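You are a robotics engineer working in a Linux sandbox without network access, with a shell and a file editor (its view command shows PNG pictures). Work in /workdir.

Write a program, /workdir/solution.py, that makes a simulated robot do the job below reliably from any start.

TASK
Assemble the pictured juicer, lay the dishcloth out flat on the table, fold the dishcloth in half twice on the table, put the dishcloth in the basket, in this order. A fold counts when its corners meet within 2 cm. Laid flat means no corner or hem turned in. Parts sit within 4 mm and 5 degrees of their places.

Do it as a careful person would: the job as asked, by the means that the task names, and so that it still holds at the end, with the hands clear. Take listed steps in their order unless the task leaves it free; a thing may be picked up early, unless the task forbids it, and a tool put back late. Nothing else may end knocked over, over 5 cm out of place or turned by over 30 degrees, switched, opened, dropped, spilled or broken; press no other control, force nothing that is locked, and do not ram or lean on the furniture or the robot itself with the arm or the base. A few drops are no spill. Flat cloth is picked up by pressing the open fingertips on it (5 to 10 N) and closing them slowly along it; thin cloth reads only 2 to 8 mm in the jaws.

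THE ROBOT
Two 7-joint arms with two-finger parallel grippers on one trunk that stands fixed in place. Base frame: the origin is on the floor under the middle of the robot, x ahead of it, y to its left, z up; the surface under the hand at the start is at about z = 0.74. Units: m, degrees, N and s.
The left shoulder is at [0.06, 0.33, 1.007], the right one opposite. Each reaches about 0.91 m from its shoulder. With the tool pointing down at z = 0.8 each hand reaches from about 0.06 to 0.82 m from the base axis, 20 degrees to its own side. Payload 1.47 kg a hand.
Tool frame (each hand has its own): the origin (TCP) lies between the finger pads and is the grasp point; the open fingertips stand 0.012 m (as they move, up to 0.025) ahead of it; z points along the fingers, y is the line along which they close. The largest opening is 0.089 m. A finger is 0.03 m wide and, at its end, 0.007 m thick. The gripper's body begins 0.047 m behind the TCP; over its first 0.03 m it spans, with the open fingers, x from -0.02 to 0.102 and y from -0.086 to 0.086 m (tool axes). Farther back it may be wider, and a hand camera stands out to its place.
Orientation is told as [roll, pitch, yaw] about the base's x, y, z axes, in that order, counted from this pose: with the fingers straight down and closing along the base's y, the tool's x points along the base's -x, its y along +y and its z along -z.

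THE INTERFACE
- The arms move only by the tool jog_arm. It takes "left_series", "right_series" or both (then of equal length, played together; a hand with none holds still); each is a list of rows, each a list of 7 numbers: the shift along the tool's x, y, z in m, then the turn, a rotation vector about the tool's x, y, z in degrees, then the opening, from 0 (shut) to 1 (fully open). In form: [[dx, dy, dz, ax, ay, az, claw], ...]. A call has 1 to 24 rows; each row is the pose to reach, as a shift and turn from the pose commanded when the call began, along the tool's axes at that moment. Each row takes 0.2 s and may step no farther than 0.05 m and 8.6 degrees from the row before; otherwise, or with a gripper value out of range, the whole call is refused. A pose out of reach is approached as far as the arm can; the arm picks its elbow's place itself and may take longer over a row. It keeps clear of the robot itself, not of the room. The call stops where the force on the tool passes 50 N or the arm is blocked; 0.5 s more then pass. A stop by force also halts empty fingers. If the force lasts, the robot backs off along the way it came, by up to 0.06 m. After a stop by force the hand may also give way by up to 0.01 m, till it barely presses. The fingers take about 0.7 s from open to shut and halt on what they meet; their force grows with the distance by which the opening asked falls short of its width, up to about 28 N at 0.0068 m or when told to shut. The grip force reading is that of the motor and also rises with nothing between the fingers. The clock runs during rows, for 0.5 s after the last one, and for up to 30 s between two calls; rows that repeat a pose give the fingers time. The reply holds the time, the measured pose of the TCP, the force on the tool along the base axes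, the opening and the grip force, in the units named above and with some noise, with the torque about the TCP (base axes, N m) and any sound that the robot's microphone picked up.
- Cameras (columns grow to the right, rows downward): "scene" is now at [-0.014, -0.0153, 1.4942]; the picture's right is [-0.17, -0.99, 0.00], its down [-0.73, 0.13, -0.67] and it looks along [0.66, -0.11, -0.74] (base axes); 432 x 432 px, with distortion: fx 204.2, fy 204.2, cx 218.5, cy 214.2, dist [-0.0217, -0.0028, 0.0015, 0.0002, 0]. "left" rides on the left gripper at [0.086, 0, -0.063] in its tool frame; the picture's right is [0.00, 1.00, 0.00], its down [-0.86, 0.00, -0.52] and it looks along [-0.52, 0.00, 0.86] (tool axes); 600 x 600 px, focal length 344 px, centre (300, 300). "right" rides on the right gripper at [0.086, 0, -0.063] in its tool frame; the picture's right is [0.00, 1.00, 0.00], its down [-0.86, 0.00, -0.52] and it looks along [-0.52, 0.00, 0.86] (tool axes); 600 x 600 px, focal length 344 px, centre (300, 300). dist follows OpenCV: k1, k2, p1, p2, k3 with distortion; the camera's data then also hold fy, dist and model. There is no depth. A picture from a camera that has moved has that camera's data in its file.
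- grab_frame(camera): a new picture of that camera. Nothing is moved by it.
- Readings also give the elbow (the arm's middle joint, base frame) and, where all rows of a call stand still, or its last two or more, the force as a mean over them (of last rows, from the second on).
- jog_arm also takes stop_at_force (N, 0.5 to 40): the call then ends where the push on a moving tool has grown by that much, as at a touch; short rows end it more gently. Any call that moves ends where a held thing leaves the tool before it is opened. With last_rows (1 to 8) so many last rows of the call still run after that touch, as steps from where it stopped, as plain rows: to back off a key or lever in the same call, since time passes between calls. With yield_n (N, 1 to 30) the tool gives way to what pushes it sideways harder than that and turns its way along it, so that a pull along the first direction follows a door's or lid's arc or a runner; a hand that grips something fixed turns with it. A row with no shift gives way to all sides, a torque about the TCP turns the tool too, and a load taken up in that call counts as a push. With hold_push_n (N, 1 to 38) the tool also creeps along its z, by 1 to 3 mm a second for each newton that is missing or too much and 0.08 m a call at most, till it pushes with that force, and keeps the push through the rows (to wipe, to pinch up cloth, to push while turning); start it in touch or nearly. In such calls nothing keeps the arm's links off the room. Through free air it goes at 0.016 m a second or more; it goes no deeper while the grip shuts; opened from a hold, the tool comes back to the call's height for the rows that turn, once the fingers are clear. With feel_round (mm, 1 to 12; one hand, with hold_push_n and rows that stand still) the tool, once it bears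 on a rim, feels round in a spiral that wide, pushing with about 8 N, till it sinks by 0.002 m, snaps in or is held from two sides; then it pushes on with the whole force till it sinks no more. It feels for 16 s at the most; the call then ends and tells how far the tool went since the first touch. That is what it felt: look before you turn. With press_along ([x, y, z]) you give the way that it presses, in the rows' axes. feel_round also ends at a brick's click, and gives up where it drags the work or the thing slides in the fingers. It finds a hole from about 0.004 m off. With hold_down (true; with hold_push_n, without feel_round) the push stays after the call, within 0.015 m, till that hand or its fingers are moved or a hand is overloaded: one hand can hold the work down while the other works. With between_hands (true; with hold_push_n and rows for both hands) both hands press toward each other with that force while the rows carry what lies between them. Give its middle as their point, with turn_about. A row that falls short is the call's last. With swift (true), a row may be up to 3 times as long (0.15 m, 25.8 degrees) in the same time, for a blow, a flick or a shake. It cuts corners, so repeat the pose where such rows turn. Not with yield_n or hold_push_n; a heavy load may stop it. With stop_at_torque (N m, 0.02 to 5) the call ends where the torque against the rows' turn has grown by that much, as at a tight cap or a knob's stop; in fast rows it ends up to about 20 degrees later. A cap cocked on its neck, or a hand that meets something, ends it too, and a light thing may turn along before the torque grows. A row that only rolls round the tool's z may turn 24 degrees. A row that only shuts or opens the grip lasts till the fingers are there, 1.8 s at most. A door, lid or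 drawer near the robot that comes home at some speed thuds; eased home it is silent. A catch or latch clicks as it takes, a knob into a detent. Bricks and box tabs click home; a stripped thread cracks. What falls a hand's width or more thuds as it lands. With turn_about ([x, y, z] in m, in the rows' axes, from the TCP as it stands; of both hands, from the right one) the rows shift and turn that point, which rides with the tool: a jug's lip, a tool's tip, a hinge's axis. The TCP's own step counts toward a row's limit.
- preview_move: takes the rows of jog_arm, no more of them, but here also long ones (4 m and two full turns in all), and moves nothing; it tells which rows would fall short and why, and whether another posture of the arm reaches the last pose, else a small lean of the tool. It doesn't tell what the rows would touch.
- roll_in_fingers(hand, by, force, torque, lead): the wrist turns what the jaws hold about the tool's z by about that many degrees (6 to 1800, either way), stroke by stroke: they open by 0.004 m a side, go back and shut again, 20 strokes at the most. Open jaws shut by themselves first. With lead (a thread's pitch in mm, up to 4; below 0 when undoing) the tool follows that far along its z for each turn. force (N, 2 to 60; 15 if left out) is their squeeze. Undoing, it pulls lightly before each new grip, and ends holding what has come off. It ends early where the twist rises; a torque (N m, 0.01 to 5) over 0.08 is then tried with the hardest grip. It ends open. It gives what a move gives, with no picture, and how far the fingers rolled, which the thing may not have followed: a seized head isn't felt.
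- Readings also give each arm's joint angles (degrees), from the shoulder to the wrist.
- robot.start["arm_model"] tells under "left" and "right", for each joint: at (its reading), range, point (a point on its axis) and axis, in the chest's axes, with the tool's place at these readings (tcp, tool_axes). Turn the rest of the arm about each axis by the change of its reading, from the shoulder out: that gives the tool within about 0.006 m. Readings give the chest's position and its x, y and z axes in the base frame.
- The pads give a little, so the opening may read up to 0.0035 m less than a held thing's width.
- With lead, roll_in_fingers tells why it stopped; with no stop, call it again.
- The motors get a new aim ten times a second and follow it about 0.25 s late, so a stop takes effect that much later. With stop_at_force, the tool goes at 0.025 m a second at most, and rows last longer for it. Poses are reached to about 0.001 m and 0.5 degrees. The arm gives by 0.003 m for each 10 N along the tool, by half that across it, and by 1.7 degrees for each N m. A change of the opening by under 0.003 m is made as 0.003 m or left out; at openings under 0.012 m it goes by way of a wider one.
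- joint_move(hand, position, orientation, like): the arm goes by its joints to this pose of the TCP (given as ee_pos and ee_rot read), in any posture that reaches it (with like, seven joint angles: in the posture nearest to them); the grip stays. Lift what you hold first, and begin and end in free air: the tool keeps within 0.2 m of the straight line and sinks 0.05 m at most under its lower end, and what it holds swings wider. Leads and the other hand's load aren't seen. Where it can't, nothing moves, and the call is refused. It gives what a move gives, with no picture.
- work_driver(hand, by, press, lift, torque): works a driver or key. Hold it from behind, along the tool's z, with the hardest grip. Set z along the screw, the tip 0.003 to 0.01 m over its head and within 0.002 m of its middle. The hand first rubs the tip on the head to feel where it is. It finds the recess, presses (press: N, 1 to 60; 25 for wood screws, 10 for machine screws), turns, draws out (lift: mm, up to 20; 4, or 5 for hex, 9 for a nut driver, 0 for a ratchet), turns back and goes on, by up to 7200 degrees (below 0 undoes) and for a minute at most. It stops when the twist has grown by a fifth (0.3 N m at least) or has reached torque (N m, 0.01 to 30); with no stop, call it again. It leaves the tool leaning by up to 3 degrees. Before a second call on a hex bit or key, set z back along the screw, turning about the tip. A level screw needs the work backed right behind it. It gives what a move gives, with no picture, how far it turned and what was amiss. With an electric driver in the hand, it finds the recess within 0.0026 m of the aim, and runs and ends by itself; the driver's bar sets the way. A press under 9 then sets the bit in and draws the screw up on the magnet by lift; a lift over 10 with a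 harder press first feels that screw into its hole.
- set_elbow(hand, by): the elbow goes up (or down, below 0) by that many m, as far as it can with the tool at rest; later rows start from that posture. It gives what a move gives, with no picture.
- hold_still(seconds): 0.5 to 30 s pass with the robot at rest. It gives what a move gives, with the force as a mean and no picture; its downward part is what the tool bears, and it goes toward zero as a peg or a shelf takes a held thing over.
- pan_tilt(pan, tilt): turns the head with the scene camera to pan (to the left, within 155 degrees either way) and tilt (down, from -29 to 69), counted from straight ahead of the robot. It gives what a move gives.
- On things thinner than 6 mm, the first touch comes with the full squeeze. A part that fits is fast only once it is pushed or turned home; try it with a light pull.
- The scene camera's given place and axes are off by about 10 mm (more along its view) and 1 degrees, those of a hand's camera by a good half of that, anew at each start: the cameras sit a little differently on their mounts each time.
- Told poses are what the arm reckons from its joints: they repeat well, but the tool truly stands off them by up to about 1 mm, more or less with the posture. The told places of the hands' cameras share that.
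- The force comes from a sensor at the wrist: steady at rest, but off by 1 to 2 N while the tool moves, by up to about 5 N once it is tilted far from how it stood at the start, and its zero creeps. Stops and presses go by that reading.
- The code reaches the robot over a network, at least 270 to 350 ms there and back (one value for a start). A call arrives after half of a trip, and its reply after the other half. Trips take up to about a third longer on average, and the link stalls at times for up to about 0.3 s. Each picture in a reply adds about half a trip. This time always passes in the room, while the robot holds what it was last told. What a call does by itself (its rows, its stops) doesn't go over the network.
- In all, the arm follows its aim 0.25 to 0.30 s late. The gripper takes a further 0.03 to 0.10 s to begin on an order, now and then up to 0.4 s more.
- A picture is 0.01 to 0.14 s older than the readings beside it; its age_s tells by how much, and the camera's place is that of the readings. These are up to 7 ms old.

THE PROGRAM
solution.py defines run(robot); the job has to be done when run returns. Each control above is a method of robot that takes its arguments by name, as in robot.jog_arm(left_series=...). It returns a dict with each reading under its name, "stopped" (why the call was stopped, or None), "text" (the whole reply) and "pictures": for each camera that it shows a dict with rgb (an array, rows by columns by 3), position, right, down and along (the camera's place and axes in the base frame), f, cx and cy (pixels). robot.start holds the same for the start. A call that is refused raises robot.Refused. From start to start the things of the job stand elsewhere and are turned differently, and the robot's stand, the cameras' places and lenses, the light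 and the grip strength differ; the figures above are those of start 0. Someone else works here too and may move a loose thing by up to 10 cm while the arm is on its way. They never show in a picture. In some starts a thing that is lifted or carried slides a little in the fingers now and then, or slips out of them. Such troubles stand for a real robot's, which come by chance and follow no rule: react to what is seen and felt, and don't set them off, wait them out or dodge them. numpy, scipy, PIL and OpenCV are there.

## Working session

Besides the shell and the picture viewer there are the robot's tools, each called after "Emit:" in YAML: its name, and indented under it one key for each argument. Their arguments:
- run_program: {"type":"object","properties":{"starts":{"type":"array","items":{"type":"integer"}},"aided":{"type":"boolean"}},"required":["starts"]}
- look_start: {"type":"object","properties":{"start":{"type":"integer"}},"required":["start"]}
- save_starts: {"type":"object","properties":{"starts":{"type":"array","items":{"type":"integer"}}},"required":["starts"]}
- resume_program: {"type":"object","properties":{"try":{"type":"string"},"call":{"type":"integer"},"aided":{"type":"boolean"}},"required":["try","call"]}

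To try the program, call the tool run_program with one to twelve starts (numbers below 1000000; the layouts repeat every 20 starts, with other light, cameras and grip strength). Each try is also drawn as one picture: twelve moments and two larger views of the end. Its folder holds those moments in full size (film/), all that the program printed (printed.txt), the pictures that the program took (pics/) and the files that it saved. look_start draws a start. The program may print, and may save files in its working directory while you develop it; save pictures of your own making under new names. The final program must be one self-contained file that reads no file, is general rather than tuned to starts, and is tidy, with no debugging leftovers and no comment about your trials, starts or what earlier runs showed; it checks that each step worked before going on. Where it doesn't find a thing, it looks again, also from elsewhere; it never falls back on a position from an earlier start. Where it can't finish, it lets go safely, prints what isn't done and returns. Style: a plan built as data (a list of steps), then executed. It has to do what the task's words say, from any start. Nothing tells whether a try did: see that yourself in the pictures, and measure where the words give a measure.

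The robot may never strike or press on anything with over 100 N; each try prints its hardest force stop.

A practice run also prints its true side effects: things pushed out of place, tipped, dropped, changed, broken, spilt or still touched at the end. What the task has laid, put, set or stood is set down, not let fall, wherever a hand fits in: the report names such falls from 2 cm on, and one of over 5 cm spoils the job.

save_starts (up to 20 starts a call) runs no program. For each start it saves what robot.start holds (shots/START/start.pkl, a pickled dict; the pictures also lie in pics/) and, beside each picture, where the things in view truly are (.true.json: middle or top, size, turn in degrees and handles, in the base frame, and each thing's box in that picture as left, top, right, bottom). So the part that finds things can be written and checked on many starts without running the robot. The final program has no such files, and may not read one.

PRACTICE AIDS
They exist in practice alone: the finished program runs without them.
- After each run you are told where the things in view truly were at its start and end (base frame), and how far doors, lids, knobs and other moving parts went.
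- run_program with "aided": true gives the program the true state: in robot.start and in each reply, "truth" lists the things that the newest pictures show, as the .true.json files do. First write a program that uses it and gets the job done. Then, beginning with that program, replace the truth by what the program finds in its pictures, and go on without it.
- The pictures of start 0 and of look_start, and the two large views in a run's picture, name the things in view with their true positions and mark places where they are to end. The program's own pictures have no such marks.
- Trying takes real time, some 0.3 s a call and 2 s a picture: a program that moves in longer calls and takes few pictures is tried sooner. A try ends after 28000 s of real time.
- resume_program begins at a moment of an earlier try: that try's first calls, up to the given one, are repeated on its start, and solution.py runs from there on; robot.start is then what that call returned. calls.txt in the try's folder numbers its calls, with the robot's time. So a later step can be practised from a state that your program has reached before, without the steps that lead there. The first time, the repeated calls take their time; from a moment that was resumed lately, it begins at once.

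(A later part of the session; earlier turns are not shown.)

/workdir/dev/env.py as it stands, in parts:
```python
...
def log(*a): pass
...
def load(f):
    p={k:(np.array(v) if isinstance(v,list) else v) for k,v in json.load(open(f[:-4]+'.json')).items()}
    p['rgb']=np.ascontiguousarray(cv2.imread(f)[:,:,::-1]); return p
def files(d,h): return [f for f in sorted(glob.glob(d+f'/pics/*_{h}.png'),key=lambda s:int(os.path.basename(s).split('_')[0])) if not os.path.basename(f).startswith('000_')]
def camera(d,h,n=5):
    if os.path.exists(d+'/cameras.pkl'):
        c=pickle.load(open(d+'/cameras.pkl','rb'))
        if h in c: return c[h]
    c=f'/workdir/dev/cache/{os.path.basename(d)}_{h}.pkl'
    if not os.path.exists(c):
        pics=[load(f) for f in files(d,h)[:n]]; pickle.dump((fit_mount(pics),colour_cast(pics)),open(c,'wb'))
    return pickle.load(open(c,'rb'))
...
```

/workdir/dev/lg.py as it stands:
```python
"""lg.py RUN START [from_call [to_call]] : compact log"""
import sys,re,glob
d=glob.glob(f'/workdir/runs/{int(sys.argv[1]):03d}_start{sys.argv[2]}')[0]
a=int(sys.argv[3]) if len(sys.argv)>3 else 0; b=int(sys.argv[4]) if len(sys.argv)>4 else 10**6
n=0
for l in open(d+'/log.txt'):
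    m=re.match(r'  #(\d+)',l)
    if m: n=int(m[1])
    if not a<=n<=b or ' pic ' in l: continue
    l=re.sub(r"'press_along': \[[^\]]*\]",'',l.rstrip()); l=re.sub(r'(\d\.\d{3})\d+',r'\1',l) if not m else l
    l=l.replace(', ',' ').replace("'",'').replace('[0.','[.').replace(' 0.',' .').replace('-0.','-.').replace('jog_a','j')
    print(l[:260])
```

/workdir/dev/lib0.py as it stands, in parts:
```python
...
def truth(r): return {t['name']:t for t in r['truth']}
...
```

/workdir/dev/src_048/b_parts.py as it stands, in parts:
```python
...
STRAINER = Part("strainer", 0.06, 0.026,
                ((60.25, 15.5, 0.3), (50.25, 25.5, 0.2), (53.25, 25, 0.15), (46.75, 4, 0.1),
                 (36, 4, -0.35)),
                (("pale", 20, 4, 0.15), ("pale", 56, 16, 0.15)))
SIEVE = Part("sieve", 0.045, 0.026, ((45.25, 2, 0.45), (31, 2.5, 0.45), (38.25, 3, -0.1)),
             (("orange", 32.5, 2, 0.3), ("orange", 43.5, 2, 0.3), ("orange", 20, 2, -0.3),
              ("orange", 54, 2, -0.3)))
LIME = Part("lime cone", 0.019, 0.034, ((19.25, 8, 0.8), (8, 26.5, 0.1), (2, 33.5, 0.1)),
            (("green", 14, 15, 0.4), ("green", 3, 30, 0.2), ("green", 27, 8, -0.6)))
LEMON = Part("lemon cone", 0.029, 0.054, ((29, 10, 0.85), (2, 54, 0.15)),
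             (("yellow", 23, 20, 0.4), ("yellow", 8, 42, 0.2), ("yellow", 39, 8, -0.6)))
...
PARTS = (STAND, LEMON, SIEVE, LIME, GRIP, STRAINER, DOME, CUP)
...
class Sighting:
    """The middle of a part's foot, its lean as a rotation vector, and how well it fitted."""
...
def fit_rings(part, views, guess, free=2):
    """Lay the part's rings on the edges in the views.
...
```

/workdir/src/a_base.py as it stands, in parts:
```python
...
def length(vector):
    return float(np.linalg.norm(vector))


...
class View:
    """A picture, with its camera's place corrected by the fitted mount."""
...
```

```bash
cd /workdir; python3 - <<'EOF'
import pickle
H=pickle.load(open('runs/055_start87/truth.pkl','rb')); last=None
for n,tr,r in H:
    for t in tr:
        if t['name']=='leaflet':
            if last is None or abs(t['centre'][0]-last)>0.003: print(n,t['centre'],t['yaw'],t.get('size'))
            last=t['centre'][0]
EOF
python3 dev/lg.py 55 87 101 135 | grep -E "^(search lime|  far|locate|  #)" | sed -e "s/F\[[^]]*\]//g" | cut -c1-150 | grep -v joint | head -30
cat > dev/t_tilt.py <<'EOF'
exec(open('/workdir/dev/env.py').read())
import re
for d in sorted(glob.glob('/workdir/runs/055_*')+glob.glob('/workdir/runs/014_*')):
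    F=files(d,'left'); cam=camera(d,'left'); k=0; L=open(d+'/log.txt').read().split('\n'); off=len(F)-sum('pic left' in l for l in L); out=[]
    for i,l in enumerate(L):
        if 'pic left' in l: k+=1
        if l.startswith('====='): part=next(p for p in PARTS if p.name==l[6:])
        if l.startswith('sits'):
            v=[float(x) for x in re.findall(r'-?\d+\.\d*',l)]; V=View(load(F[k-1+off]),*cam)
            s=fit_rings(part,[V],Sighting(np.array(v[:3])),5); o=f'{part.name[:4]} {length(s.tilt):.1f}'
            if part in (SIEVE,LIME,LEMON):
                s=fit_rings(STRAINER,[V],Sighting(np.r_[v[:2],.819]),5); o+=f'/{length(s.tilt):.1f}({s.score:.2f})'
            out.append(o)
    print(d[14:],*out)
EOF
python3 dev/t_tilt.py
```

```text
0 [0.705, 0.111, 0.873] -94.0 [0.42, 0.193, 0.265]
162 [0.731, 0.118, 0.873] -99.0 [0.42, 0.193, 0.265]
178 [0.761, 0.122, 0.873] -106.0 [0.42, 0.193, 0.265]
194 [0.796, 0.123, 0.873] -113.0 [0.42, 0.193, 0.265]
210 [0.82, 0.126, 0.873] -117.0 [0.42, 0.193, 0.265]
  #101 240.7 j 2  l [.3111 .1622 .8226] [.2 .1 180.0]  w0.0455
  #102 244.8 j 16  l [.2877 .0071 .9407] [.0 31.0 125.2]  w0.0888
locate sieve (foot=([ .309 -.028  .823 ]) score=0.784 tilt=(0.0 .0)) (([ .309 -.028  .823]) 0 103.0)
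  #104 249.8 j 13  l [.2709 .1538 .8699] [.0 31.1 -168.7]  w0.0888
locate lime cone (foot=([.310 .155 .744 ]) score=0.061 tilt=(0.0 .0)) (([ .166 -.059  .729]) 105 40.0)
  far (foot=([.252 .143 .744 ]) score=0.338 tilt=(0.0 .0))
  #107 253.7 j 6  l [.271 .1547 1.0707] [.0 31.0 -168.8]  w0.0888
search lime cone (foot=([.275 .227 .744]) score=0.605 tilt=(0.0 .0)) (([ .168 -.059  .724]) 110 28.0)
  #118 277.4 j 8  l [.257 .19 .8697] [.0 31.2 -115.7]  w0.0888
locate lime cone (foot=([.274 .229 .744 ]) score=0.413 tilt=(0.0 .0)) (([ .169 -.058  .725]) 112 21.0)
  far (foot=([.274 .228 .744]) score=0.451 tilt=(0.0 .0))
  #121 281.2 j 6  l [.2567 .1902 1.071] [.1 31.0 -115.7]  w0.0888
search lime cone (foot=([.275 .227 .744]) score=0.608 tilt=(0.0 .0)) (([ .169 -.058  .724]) 115 17.0)
  #132 305.4 j 8  l [.2573 .1904 .8696] [.1 31.2 -115.7]  w0.0888
locate lime cone (foot=([.274 .229 .744 ]) score=0.408 tilt=(0.0 .0)) (([ .169 -.057  .724]) 116 15.0)
  far (foot=([.274 .228 .744]) score=0.438 tilt=(0.0 .0))
  #135 309.1 j 6  l [.2577 .19 1.0704] [.2 31.0 -115.7]  w0.0888
014_start21 cup 0.1 stra 1.2 siev 8.3/0.5(0.68) lime 0.2/1.1(0.67) lemo 1.2/1.1(0.67) dome 4.6 grip 2.1
014_start24 cup 0.3 stra 0.1 siev 6.7/0.9(0.69) lime 0.5/0.1(0.69) lemo 1.3/1.4(0.69) dome 0.5 grip 0.7
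014_start25 cup 0.5 stra 0.6 siev 3.6/0.6(0.74) lime 0.5/1.1(0.75) lemo 1.2/1.6(0.75) dome 0.4 grip 0.9
014_start26 cup 0.3 stra 0.6 siev 8.3/0.6(0.72) lime 0.4/0.9(0.72) lemo 0.8/1.0(0.73) dome 0.4 grip 2.3
014_start27 cup 0.6 stra 0.5 siev 6.8/0.2(0.74) lime 0.2/0.7(0.73) lemo 0.5/0.9(0.74) dome 0.3 grip 0.5
014_start28 cup 0.2 stra 0.8 siev 9.3/0.7(0.73) lime 0.1/1.7(0.70) lemo 0.3/2.3(0.72) dome 0.4 grip 0.5
014_start29 cup 0.4 stra 0.3 siev 8.2/0.5(0.72) lime 0.6/0.6(0.75) lemo 1.1/1.4(0.72) dome 0.5 grip 1.0
014_start30 cup 0.7 stra 0.8 siev 7.8/0.8(0.76) lime 0.4/1.1(0.74) lemo 0.4/0.9(0.73) dome 0.1 grip 0.1
014_start34 cup 0.1 stra 0.4 siev 4.2/1.0(0.70) lime 0.2/0.6(0.71) lemo 0.4/0.6(0.71) dome 0.1 grip 0.7
014_start38 cup 0.4 stra 1.0 siev 7.3/0.4(0.70) lime 0.2/1.5(0.70) lemo 0.1/1.9(0.71) dome 0.5 grip 0.4
055_start81 cup 0.1 stra 0.5 siev 5.9/1.1(0.68) lime 0.6/0.7(0.70) lemo 0.6/1.0(0.70) dome 0.4 grip 0.7
055_start82 cup 0.3 stra 0.3 siev 7.2/0.9(0.69) lime 0.4/1.1(0.70) lemo 0.9/0.2(0.72) dome 0.1 grip 1.2
055_start86 cup 0.3 stra 0.4 siev 8.8/8.0(0.71)
055_start87 cup 0.1 stra 0.5 siev 9.3/0.7(0.68)
055_start88 cup 0.5 stra 0.5 siev 6.5/0.4(0.73) lime 0.4/0.5(0.73) lemo 0.3/0.7(0.74) dome 0.3 grip 0.9
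055_start89 cup 0.5 stra 0.2 siev 6.4/0.6(0.74) lime 1.0/0.6(0.74) lemo 1.8/1.2(0.74) dome 0.2 grip 1.8
055_start91 cup 0.5 stra 0.4 siev 7.1/1.5(0.69) lime 0.3/1.2(0.70) lemo 0.7/1.9(0.70) dome 0.3 grip 0.8
055_start93 cup 0.4 stra 1.0 siev 6.3/0.3(0.75) lime 0.3/0.4(0.75) lemo 0.3/0.5(0.71) dome 0.5 grip 1.3
055_start94 cup 0.4 stra 0.6 siev 7.3/0.5(0.71) lime 0.3/0.8(0.72) lemo 1.0/1.0(0.71) dome 0.3 grip 1.3
055_start95 cup 0.6 stra 0.2 siev 6.3/1.1(0.70) lime 0.3/1.0(0.73) lemo 0.3/1.5(0.71) dome 0.4 grip 1.5
055_start96 cup 0.5 stra 0.1 siev 8.9/0.9(0.67) lime 0.4/1.6(0.67) lemo 0.4/1.8(0.66) dome 0.9 grip 0.2
055_start99 cup 0.2 stra 0.5 siev 7.3/0.4(0.71) lime 0.5/1.2(0.71) lemo 1.0/1.9(0.71) dome 0.4 grip 0.7
```

```bash
cd /workdir; python3 dev/lg.py 55 87 146 180 | grep -E "^(search lime|  far|locate|  #|TROUBLE)" | sed -e "s/F\[[^]]*\]//g" | cut -c1-130; for d in runs/055_* runs/014_*; do python3 - $d <<'EOF'
import pickle,sys,numpy as np
H=pickle.load(open(sys.argv[1]+'/truth.pkl','rb')); P=[(n,t['centre'][:2],t['yaw']) for n,tr,r in H for t in tr if t['name']=='leaflet']
d=[np.linalg.norm(np.subtract(p[1],P[0][1])) for p in P]
if max(d)>0.0015: print(sys.argv[1],P[0],P[int(np.argmax(np.array(d)>0.0015))],P[-1])
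EOF
done
```

```text
  #146 333.3 j 8  l [.2569 .1899 .8699] [.1 31.2 -115.7]  w0.0888
locate lime cone (foot=([.274 .229 .744 ]) score=0.413 tilt=(0.0 .0)) (([ .172 -.055  .721]) 130 -2.0)
  far (foot=([.274 .228 .744]) score=0.442 tilt=(0.0 .0))
  #148 334.9 joint 0  r [.3003 -.55 1.12] [-.1 -.1 -179.9]  w0.0888
  #149 337.0 j 6  l [.2573 .1901 1.0707] [.2 30.9 -115.7]  w0.0888
  #150 342.6 joint 0  l [.3343 .2024 1.0708] [.2 .2 40.0]  w0.0888
  #152 344.8 joint 0  l [.4806 .2341 1.064] [.3 21.0 90.0]  w0.0888
  #154 348.1 joint 0  l [.4091 .35 1.0615] [.2 31.3 -179.9]  w0.0888
  #156 351.2 joint 0  l [.3374 .0998 1.066] [-.2 51.1 179.9]  w0.0888
  #158 353.8 joint 0  l [.4526 .165 1.0639] [.3 21.1 -99.8]  w0.0888
search lime cone (foot=([.637 .221 .744]) score=0.617 tilt=(0.0 .0)) (([ .173 -.054  .718]) 139 -11.0)
TROUBLE the lime cone is not to be seen standing anywhere
  #160 362.9 j 17  l [.5968 .2289 .8701] [.1 31.1 169.4]  w0.0888
locate lime cone (foot=([.641 .225 .744]) score=0.303 tilt=(0.0 .0)) (([ .173 -.054  .718]) 139 -11.0)
  far (foot=([.752 .32  .744]) score=0.624 tilt=(0.0 .0))
  #162 365.9 j 7  l [.712 .3211 .8709] [.4 31.1 179.5]  w0.0888
locate lime cone (foot=([.753  .313 .744 ]) score=-.012 tilt=(0.0 .0)) (([ .173 -.054  .718]) 139 -11.0)
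  far (foot=([.879 .245 .744]) score=0.416 tilt=(0.0 .0))
  #164 367.5 joint 0  r [.3004 -.5499 1.1201] [-.1 -.1 -179.9]  w0.0888
  #165 369.6 j 6  l [.7106 .321 1.0706] [.2 30.9 179.4]  w0.0888
  #166 372.8 joint 0  l [.3334 .2029 1.0706] [-.1 -.1 39.8]  w0.0888
  #168 374.8 joint 0  l [.48 .2341 1.064] [.2 21.2 90.0]  w0.0888
  #170 378.1 joint 0  l [.4088 .3505 1.0618] [.2 31.2 -179.9]  w0.0888
  #172 381.3 joint 0  l [.3373 .1001 1.0654] [.1 51.1 -179.9]  w0.0888
  #174 383.9 joint 0  l [.4527 .1653 1.0634] [.2 21.3 -100.1]  w0.0888
search lime cone (foot=([.673 .231 .744]) score=0.622 tilt=(0.0 .0)) (([ .173 -.054  .718]) 139 -11.0)
  #176 392.9 j 17  l [.6329 .2383 .8699] [.2 31.0 171.1]  w0.0888
locate lime cone (foot=([.678 .238  .744 ]) score=0.308 tilt=(0.0 .0)) (([ .173 -.054  .718]) 139 -11.0)
  far (foot=([.798 .324 .744]) score=0.618 tilt=(0.0 .0))
  #178 395.7 j 7  l [.7575 .3243 .8708] [.0 31.1 179.6]  w0.0888
locate lime cone (foot=([.805  .323 .744 ]) score=0.056 tilt=(0.0 .0)) (([ .173 -.054  .718]) 139 -11.0)
  far (foot=([.907 .215 .744]) score=0.349 tilt=(0.0 .0))
  #180 397.3 joint 0  r [.3003 -.55 1.12] [-.1 -.1 -179.9]  w0.0888
runs/055_start81 (6, [0.855, 0.208], -98.0) (472, [0.754, -0.93], -90.0) (540, [0.855, 0.208], -98.0)
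runs/055_start87 (0, [0.705, 0.111], -94.0) (162, [0.731, 0.118], -99.0) (223, [0.821, 0.123], -116.0)
runs/055_start88 (0, [0.718, 0.111], -96.0) (529, [0.604, -0.98], -90.0) (541, [0.718, 0.111], -96.0)
runs/055_start93 (0, [0.761, 0.226], -87.0) (327, [0.654, -0.88], -90.0) (383, [0.761, 0.226], -87.0)
runs/055_start96 (5, [0.855, 0.156], -91.0) (369, [0.754, -0.93], -90.0) (448, [0.855, 0.156], -91.0)
```

```bash
cd /workdir; python3 - <<'EOF'
import pickle,glob,re
for d in sorted(glob.glob('runs/055_*')):
    H=pickle.load(open(d+'/truth.pkl','rb')); last=None; out=[]
    n0=[int(re.findall(r'#(\d+)',t)[-1]) for t in [open(d+'/log.txt').read().split('STEP find the dish')[0]]][0]
    for n,tr,r in H:
        for t in tr:
            if t['name']=='juice cup' and n>=n0:
                v=(t['yaw'],t['centre'][0],t['centre'][1])
                if last is None or abs(v[0]-last[0])>=2 or abs(v[1]-last[1])+abs(v[2]-last[2])>.0025: out.append((n,*v)); last=v
    if len(out)>1: print(d[9:],out[:6])
EOF
for s in 81 82 88 91 93 94 95 96; do echo -n "$s "; awk '/^STEP fold the dishcloth once/{f=1} f&&/^rect/{print; exit}' runs/055_start$s/log.txt | sed 's/0\.\([0-9]\{3\}\)[0-9]*/.\1/g'; done; python3 dev/f3.py 55 2>&1 | cut -c1-220; python3 dev/lg.py 55 95 345 364 | grep -E "^(pinched|ridge|released|look)" | sed 's/.*CLOTH//' 
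```

```text
start91 [(142, -87.0, 0.31, -0.055), (217, 65.0, 0.377, 0.124)]
81 rect [-.008  -.003   .001 -.001] -.005 .002 [(0.8), (0.85), (0.77), (0.81)]
82 rect [-.005  -.002  .003  .000] -.001 .002 [(0.89), (0.65), (0.68), (0.78)]
88 rect [-.003 -.003  .005 -.001 ] -.002 .002 [(0.79), (0.77), (0.75), (0.72)]
91 rect [-.010 -.001  0.      .001] -.007 .005 [(0.84), (0.78), (0.78), (0.85)]
93 rect [-.010 -.000 -.001 -.000] -.006 .004 [(0.79), (0.81), (0.81), (0.8)]
94 rect [-.007 -.000  .000 -.001] -.005 .004 [(0.72), (0.83), (0.85), (0.78)]
95 rect [ .002 -.001 -.002 -.024] -.014 .002 [(0.79), (0.74), (0.75), (0.22)]
96 rect [-.007 -.001  .002   .001] -.001 .003 [(0.68), (0.55), (0.61), (0.75)]
81 F2 [1 -1] [-4 -1] [3 2] [0 1] D8 z[2 3 3 8] | pitch 12 1 | sc [-1 -2] [-3 -1] [2 2] [3 1] D7 | pitch 6 1 | IN [2 2] [-3 -1] [-1 2] [1 -3] D7 z[2 6 4 7]
82 F2 [3 -1] [2 2] [-2 1] [-3 -2] D7 z[1 3 3 4] | pitch 0 1 | sc [1 0] [-1 1] [1 0] [-1 -1] D5 | pitch 0 1 | IN [0 9] [-3 3] [-1 -1] [5 -11] D21 z[1 2 3 3]
88 F2 [186 -5] [-192 3] [199 -1] [-192 3] D391 z[-19 1 3 11] | sc [180 -10] [-191 8] [199 -4] [-190 8] D390
91 F2 [4 -2] [1 0] [-2 1] [-3 1] D10 z[1 4 6 8] | pitch 0 1 | sc [1 -1] [-3 0] [-1 0] [1 1] D7 | pitch 0 1 | IN [3 5] [-4 4] [-3 0] [4 -9] D15 z[1 4 6 7]
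93 F2 [2 -2] [7 1] [-6 -1] [-3 2] D12 z[2 6 7 12] | pitch 0 1 | sc [-1 -1] [4 0] [-6 -1] [1 2] D10 | pitch 0 1 | IN [3 0] [0 3] [-4 0] [1 -4] D9 z[3 6 9 8]
94 F2 [1 -2] [5 3] [-6 -1] [1 -1] D11 z[1 1 2 8] | pitch 24 1 | sc [-2 -2] [3 2] [-6 -1] [5 0] D13 | pitch 21 1 | IN [15 6] [-5 2] [-9 -3] [-1 -5] D26 z[3 1 1 6]
96 F2 [4 2] [3 4] [-4 -1] [-3 -5] D14 z[1 3 6 12] | pitch 18 1 | sc [0 0] [0 2] [-4 -2] [4 -1] D14 | pitch 6 1 | IN [1 2] [-4 2] [-3 1] [6 -5] D15 z[1 3 6 11]
 [[.596 -.433 .744] [.583 -.04 .752] [.292 -.048 .751] [.297 -.437 .744]] 1.0 .754))
 [[.577 -.434 .744] [.583 -.048 .751] [.314 -.042 .748] [.318 -.437 .741]] .9 .764)
 [[.348 -.443 .758] [.339 -.054 .757] [.315 -.05 .749] [.316 -.441 .757]] .13 .9)
 [[.358 -.444 .741] [.354 -.048 .741] [.336 -.045 .747] [.344 -.441 .745]] .49 .766)
 [[.357 -.444 .741] [.354 -.048 .741] [.341 -.044 .747] [.348 -.44 .747]] .51 .758)
 [[.357 -.444 .741] [.354 -.048 .741] [.341 -.044 .747] [.348 -.44 .747]] .51 .758))
```

```bash
cd /workdir; cat dev/pics.py | head -20; for s in 82 94 91; do python3 dev/lg.py 55 $s | awk '/^STEP put the/{f=1} f&&/^(jut|scooped|over|laid|released|basket)/' | sed 's/(CLOTH//' | cut -c1-140; done; python3 - <<'EOF'
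import glob,cv2,numpy as np
rows=[]
for s in (82,94,91):
    F=sorted(glob.glob(f'/workdir/runs/055_start{s}/pics/*right.*g'))[-6:]
    rows.append(np.hstack([cv2.resize(cv2.imread(f),(260,260),interpolation=cv2.INTER_AREA) for f in F[:5]]))
cv2.imwrite('/workdir/v/m.png',np.clip(np.vstack(rows)*1.3,0,255).astype(np.uint8))
EOF
```

```text
"""pics.py RUN START SIZE slice [hand]: raw pictures"""
exec(open('/workdir/dev/env.py').read())
d=f'/workdir/runs/{int(sys.argv[1]):03d}_start{sys.argv[2]}'; F=eval(f"files(d,sys.argv[5] if len(sys.argv)>5 else 'right')[{sys.argv[4]}]"); S=int(sys.argv[3]); ims=[]
for f in F:
    im=np.clip(load(f)['rgb'][60:540,60:540]*1.25,0,255).astype(np.uint8).copy(); cv2.putText(im,os.path.basename(f)[:3],(5,30),0,1,(255,255,255),2); ims.append(im)
sheet(ims,cols=1600//S,size=S)
jut [ .457 -.534 ] [ .257  -.541]
basket .858 Basket(centre=([ .746 -.304]) yaw=-81)
basket way 0 1
scooped .006  [[.446 -.463 .744] [.445 -.464 .746] [.446 -.465 .746] [.445 -.464 .741]] .25 .76)
basket way 0 1
over  [[.687 -.167 .788] [.681 -.157 .791] [.671 -.168 .798] [.696 -.175 .788]] .07 .991)
laid  [[.668 -.208 .747] [.665 -.211 .748] [.656 -.218 .748] [.675 -.21 .746]] .24 .787)
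released  [[.668 -.208 .747] [.665 -.211 .748] [.656 -.218 .748] [.675 -.21 .746]] .27 .766)
basket .783 Basket(centre=([ .745 -.302]) yaw=-81)
jut [ .456 -.535 ] [ .257 -.538]
basket .892 Basket(centre=([ .871 -.413]) yaw=-60)
basket way 24 1
basket .884 Basket(centre=([ .831 -.405]) yaw=-84)
scooped .006  [[.448 -.467 .741] [.442 -.465 .75] [.452 -.466 .742] [.444 -.463 .741]] .26 .764)
basket way 21 1
over  [[.753 -.268 .798] [.759 -.241 .807] [.763 -.243 .795] [.755 -.254 .798]] .09 1.021)
laid  [[.745 -.34 .748] [.732 -.325 .752] [.733 -.317 .746] [.739 -.32 .746]] .23 .806)
released  [[.745 -.339 .748] [.732 -.324 .751] [.733 -.316 .746] [.739 -.319 .746]] .26 .77)
basket .805 Basket(centre=([ .83  -.403]) yaw=-84)
jut [ .358 -.537] [ .159  -.546]
basket .873 Basket(centre=([ .707 -.409]) yaw=-87)
basket way 0 1
scooped .006  [[.348 -.467 .745] [.346 -.467 .746] [.344 -.466 .748] [.344 -.468 .741]] .26 .763)
basket way 0 1
over  [[.655 -.265 .791] [.655 -.263 .792] [.639 -.265 .8] [.665 -.273 .791]] .08 .993)
laid  [[.632 -.312 .749] [.629 -.313 .751] [.621 -.32 .752] [.634 -.318 .746]] .23 .79)
released  [[.632 -.312 .749] [.628 -.313 .751] [.62 -.32 .752] [.634 -.318 .746]] .27 .763)
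basket .807 Basket(centre=([ .709 -.407]) yaw=-87)
```

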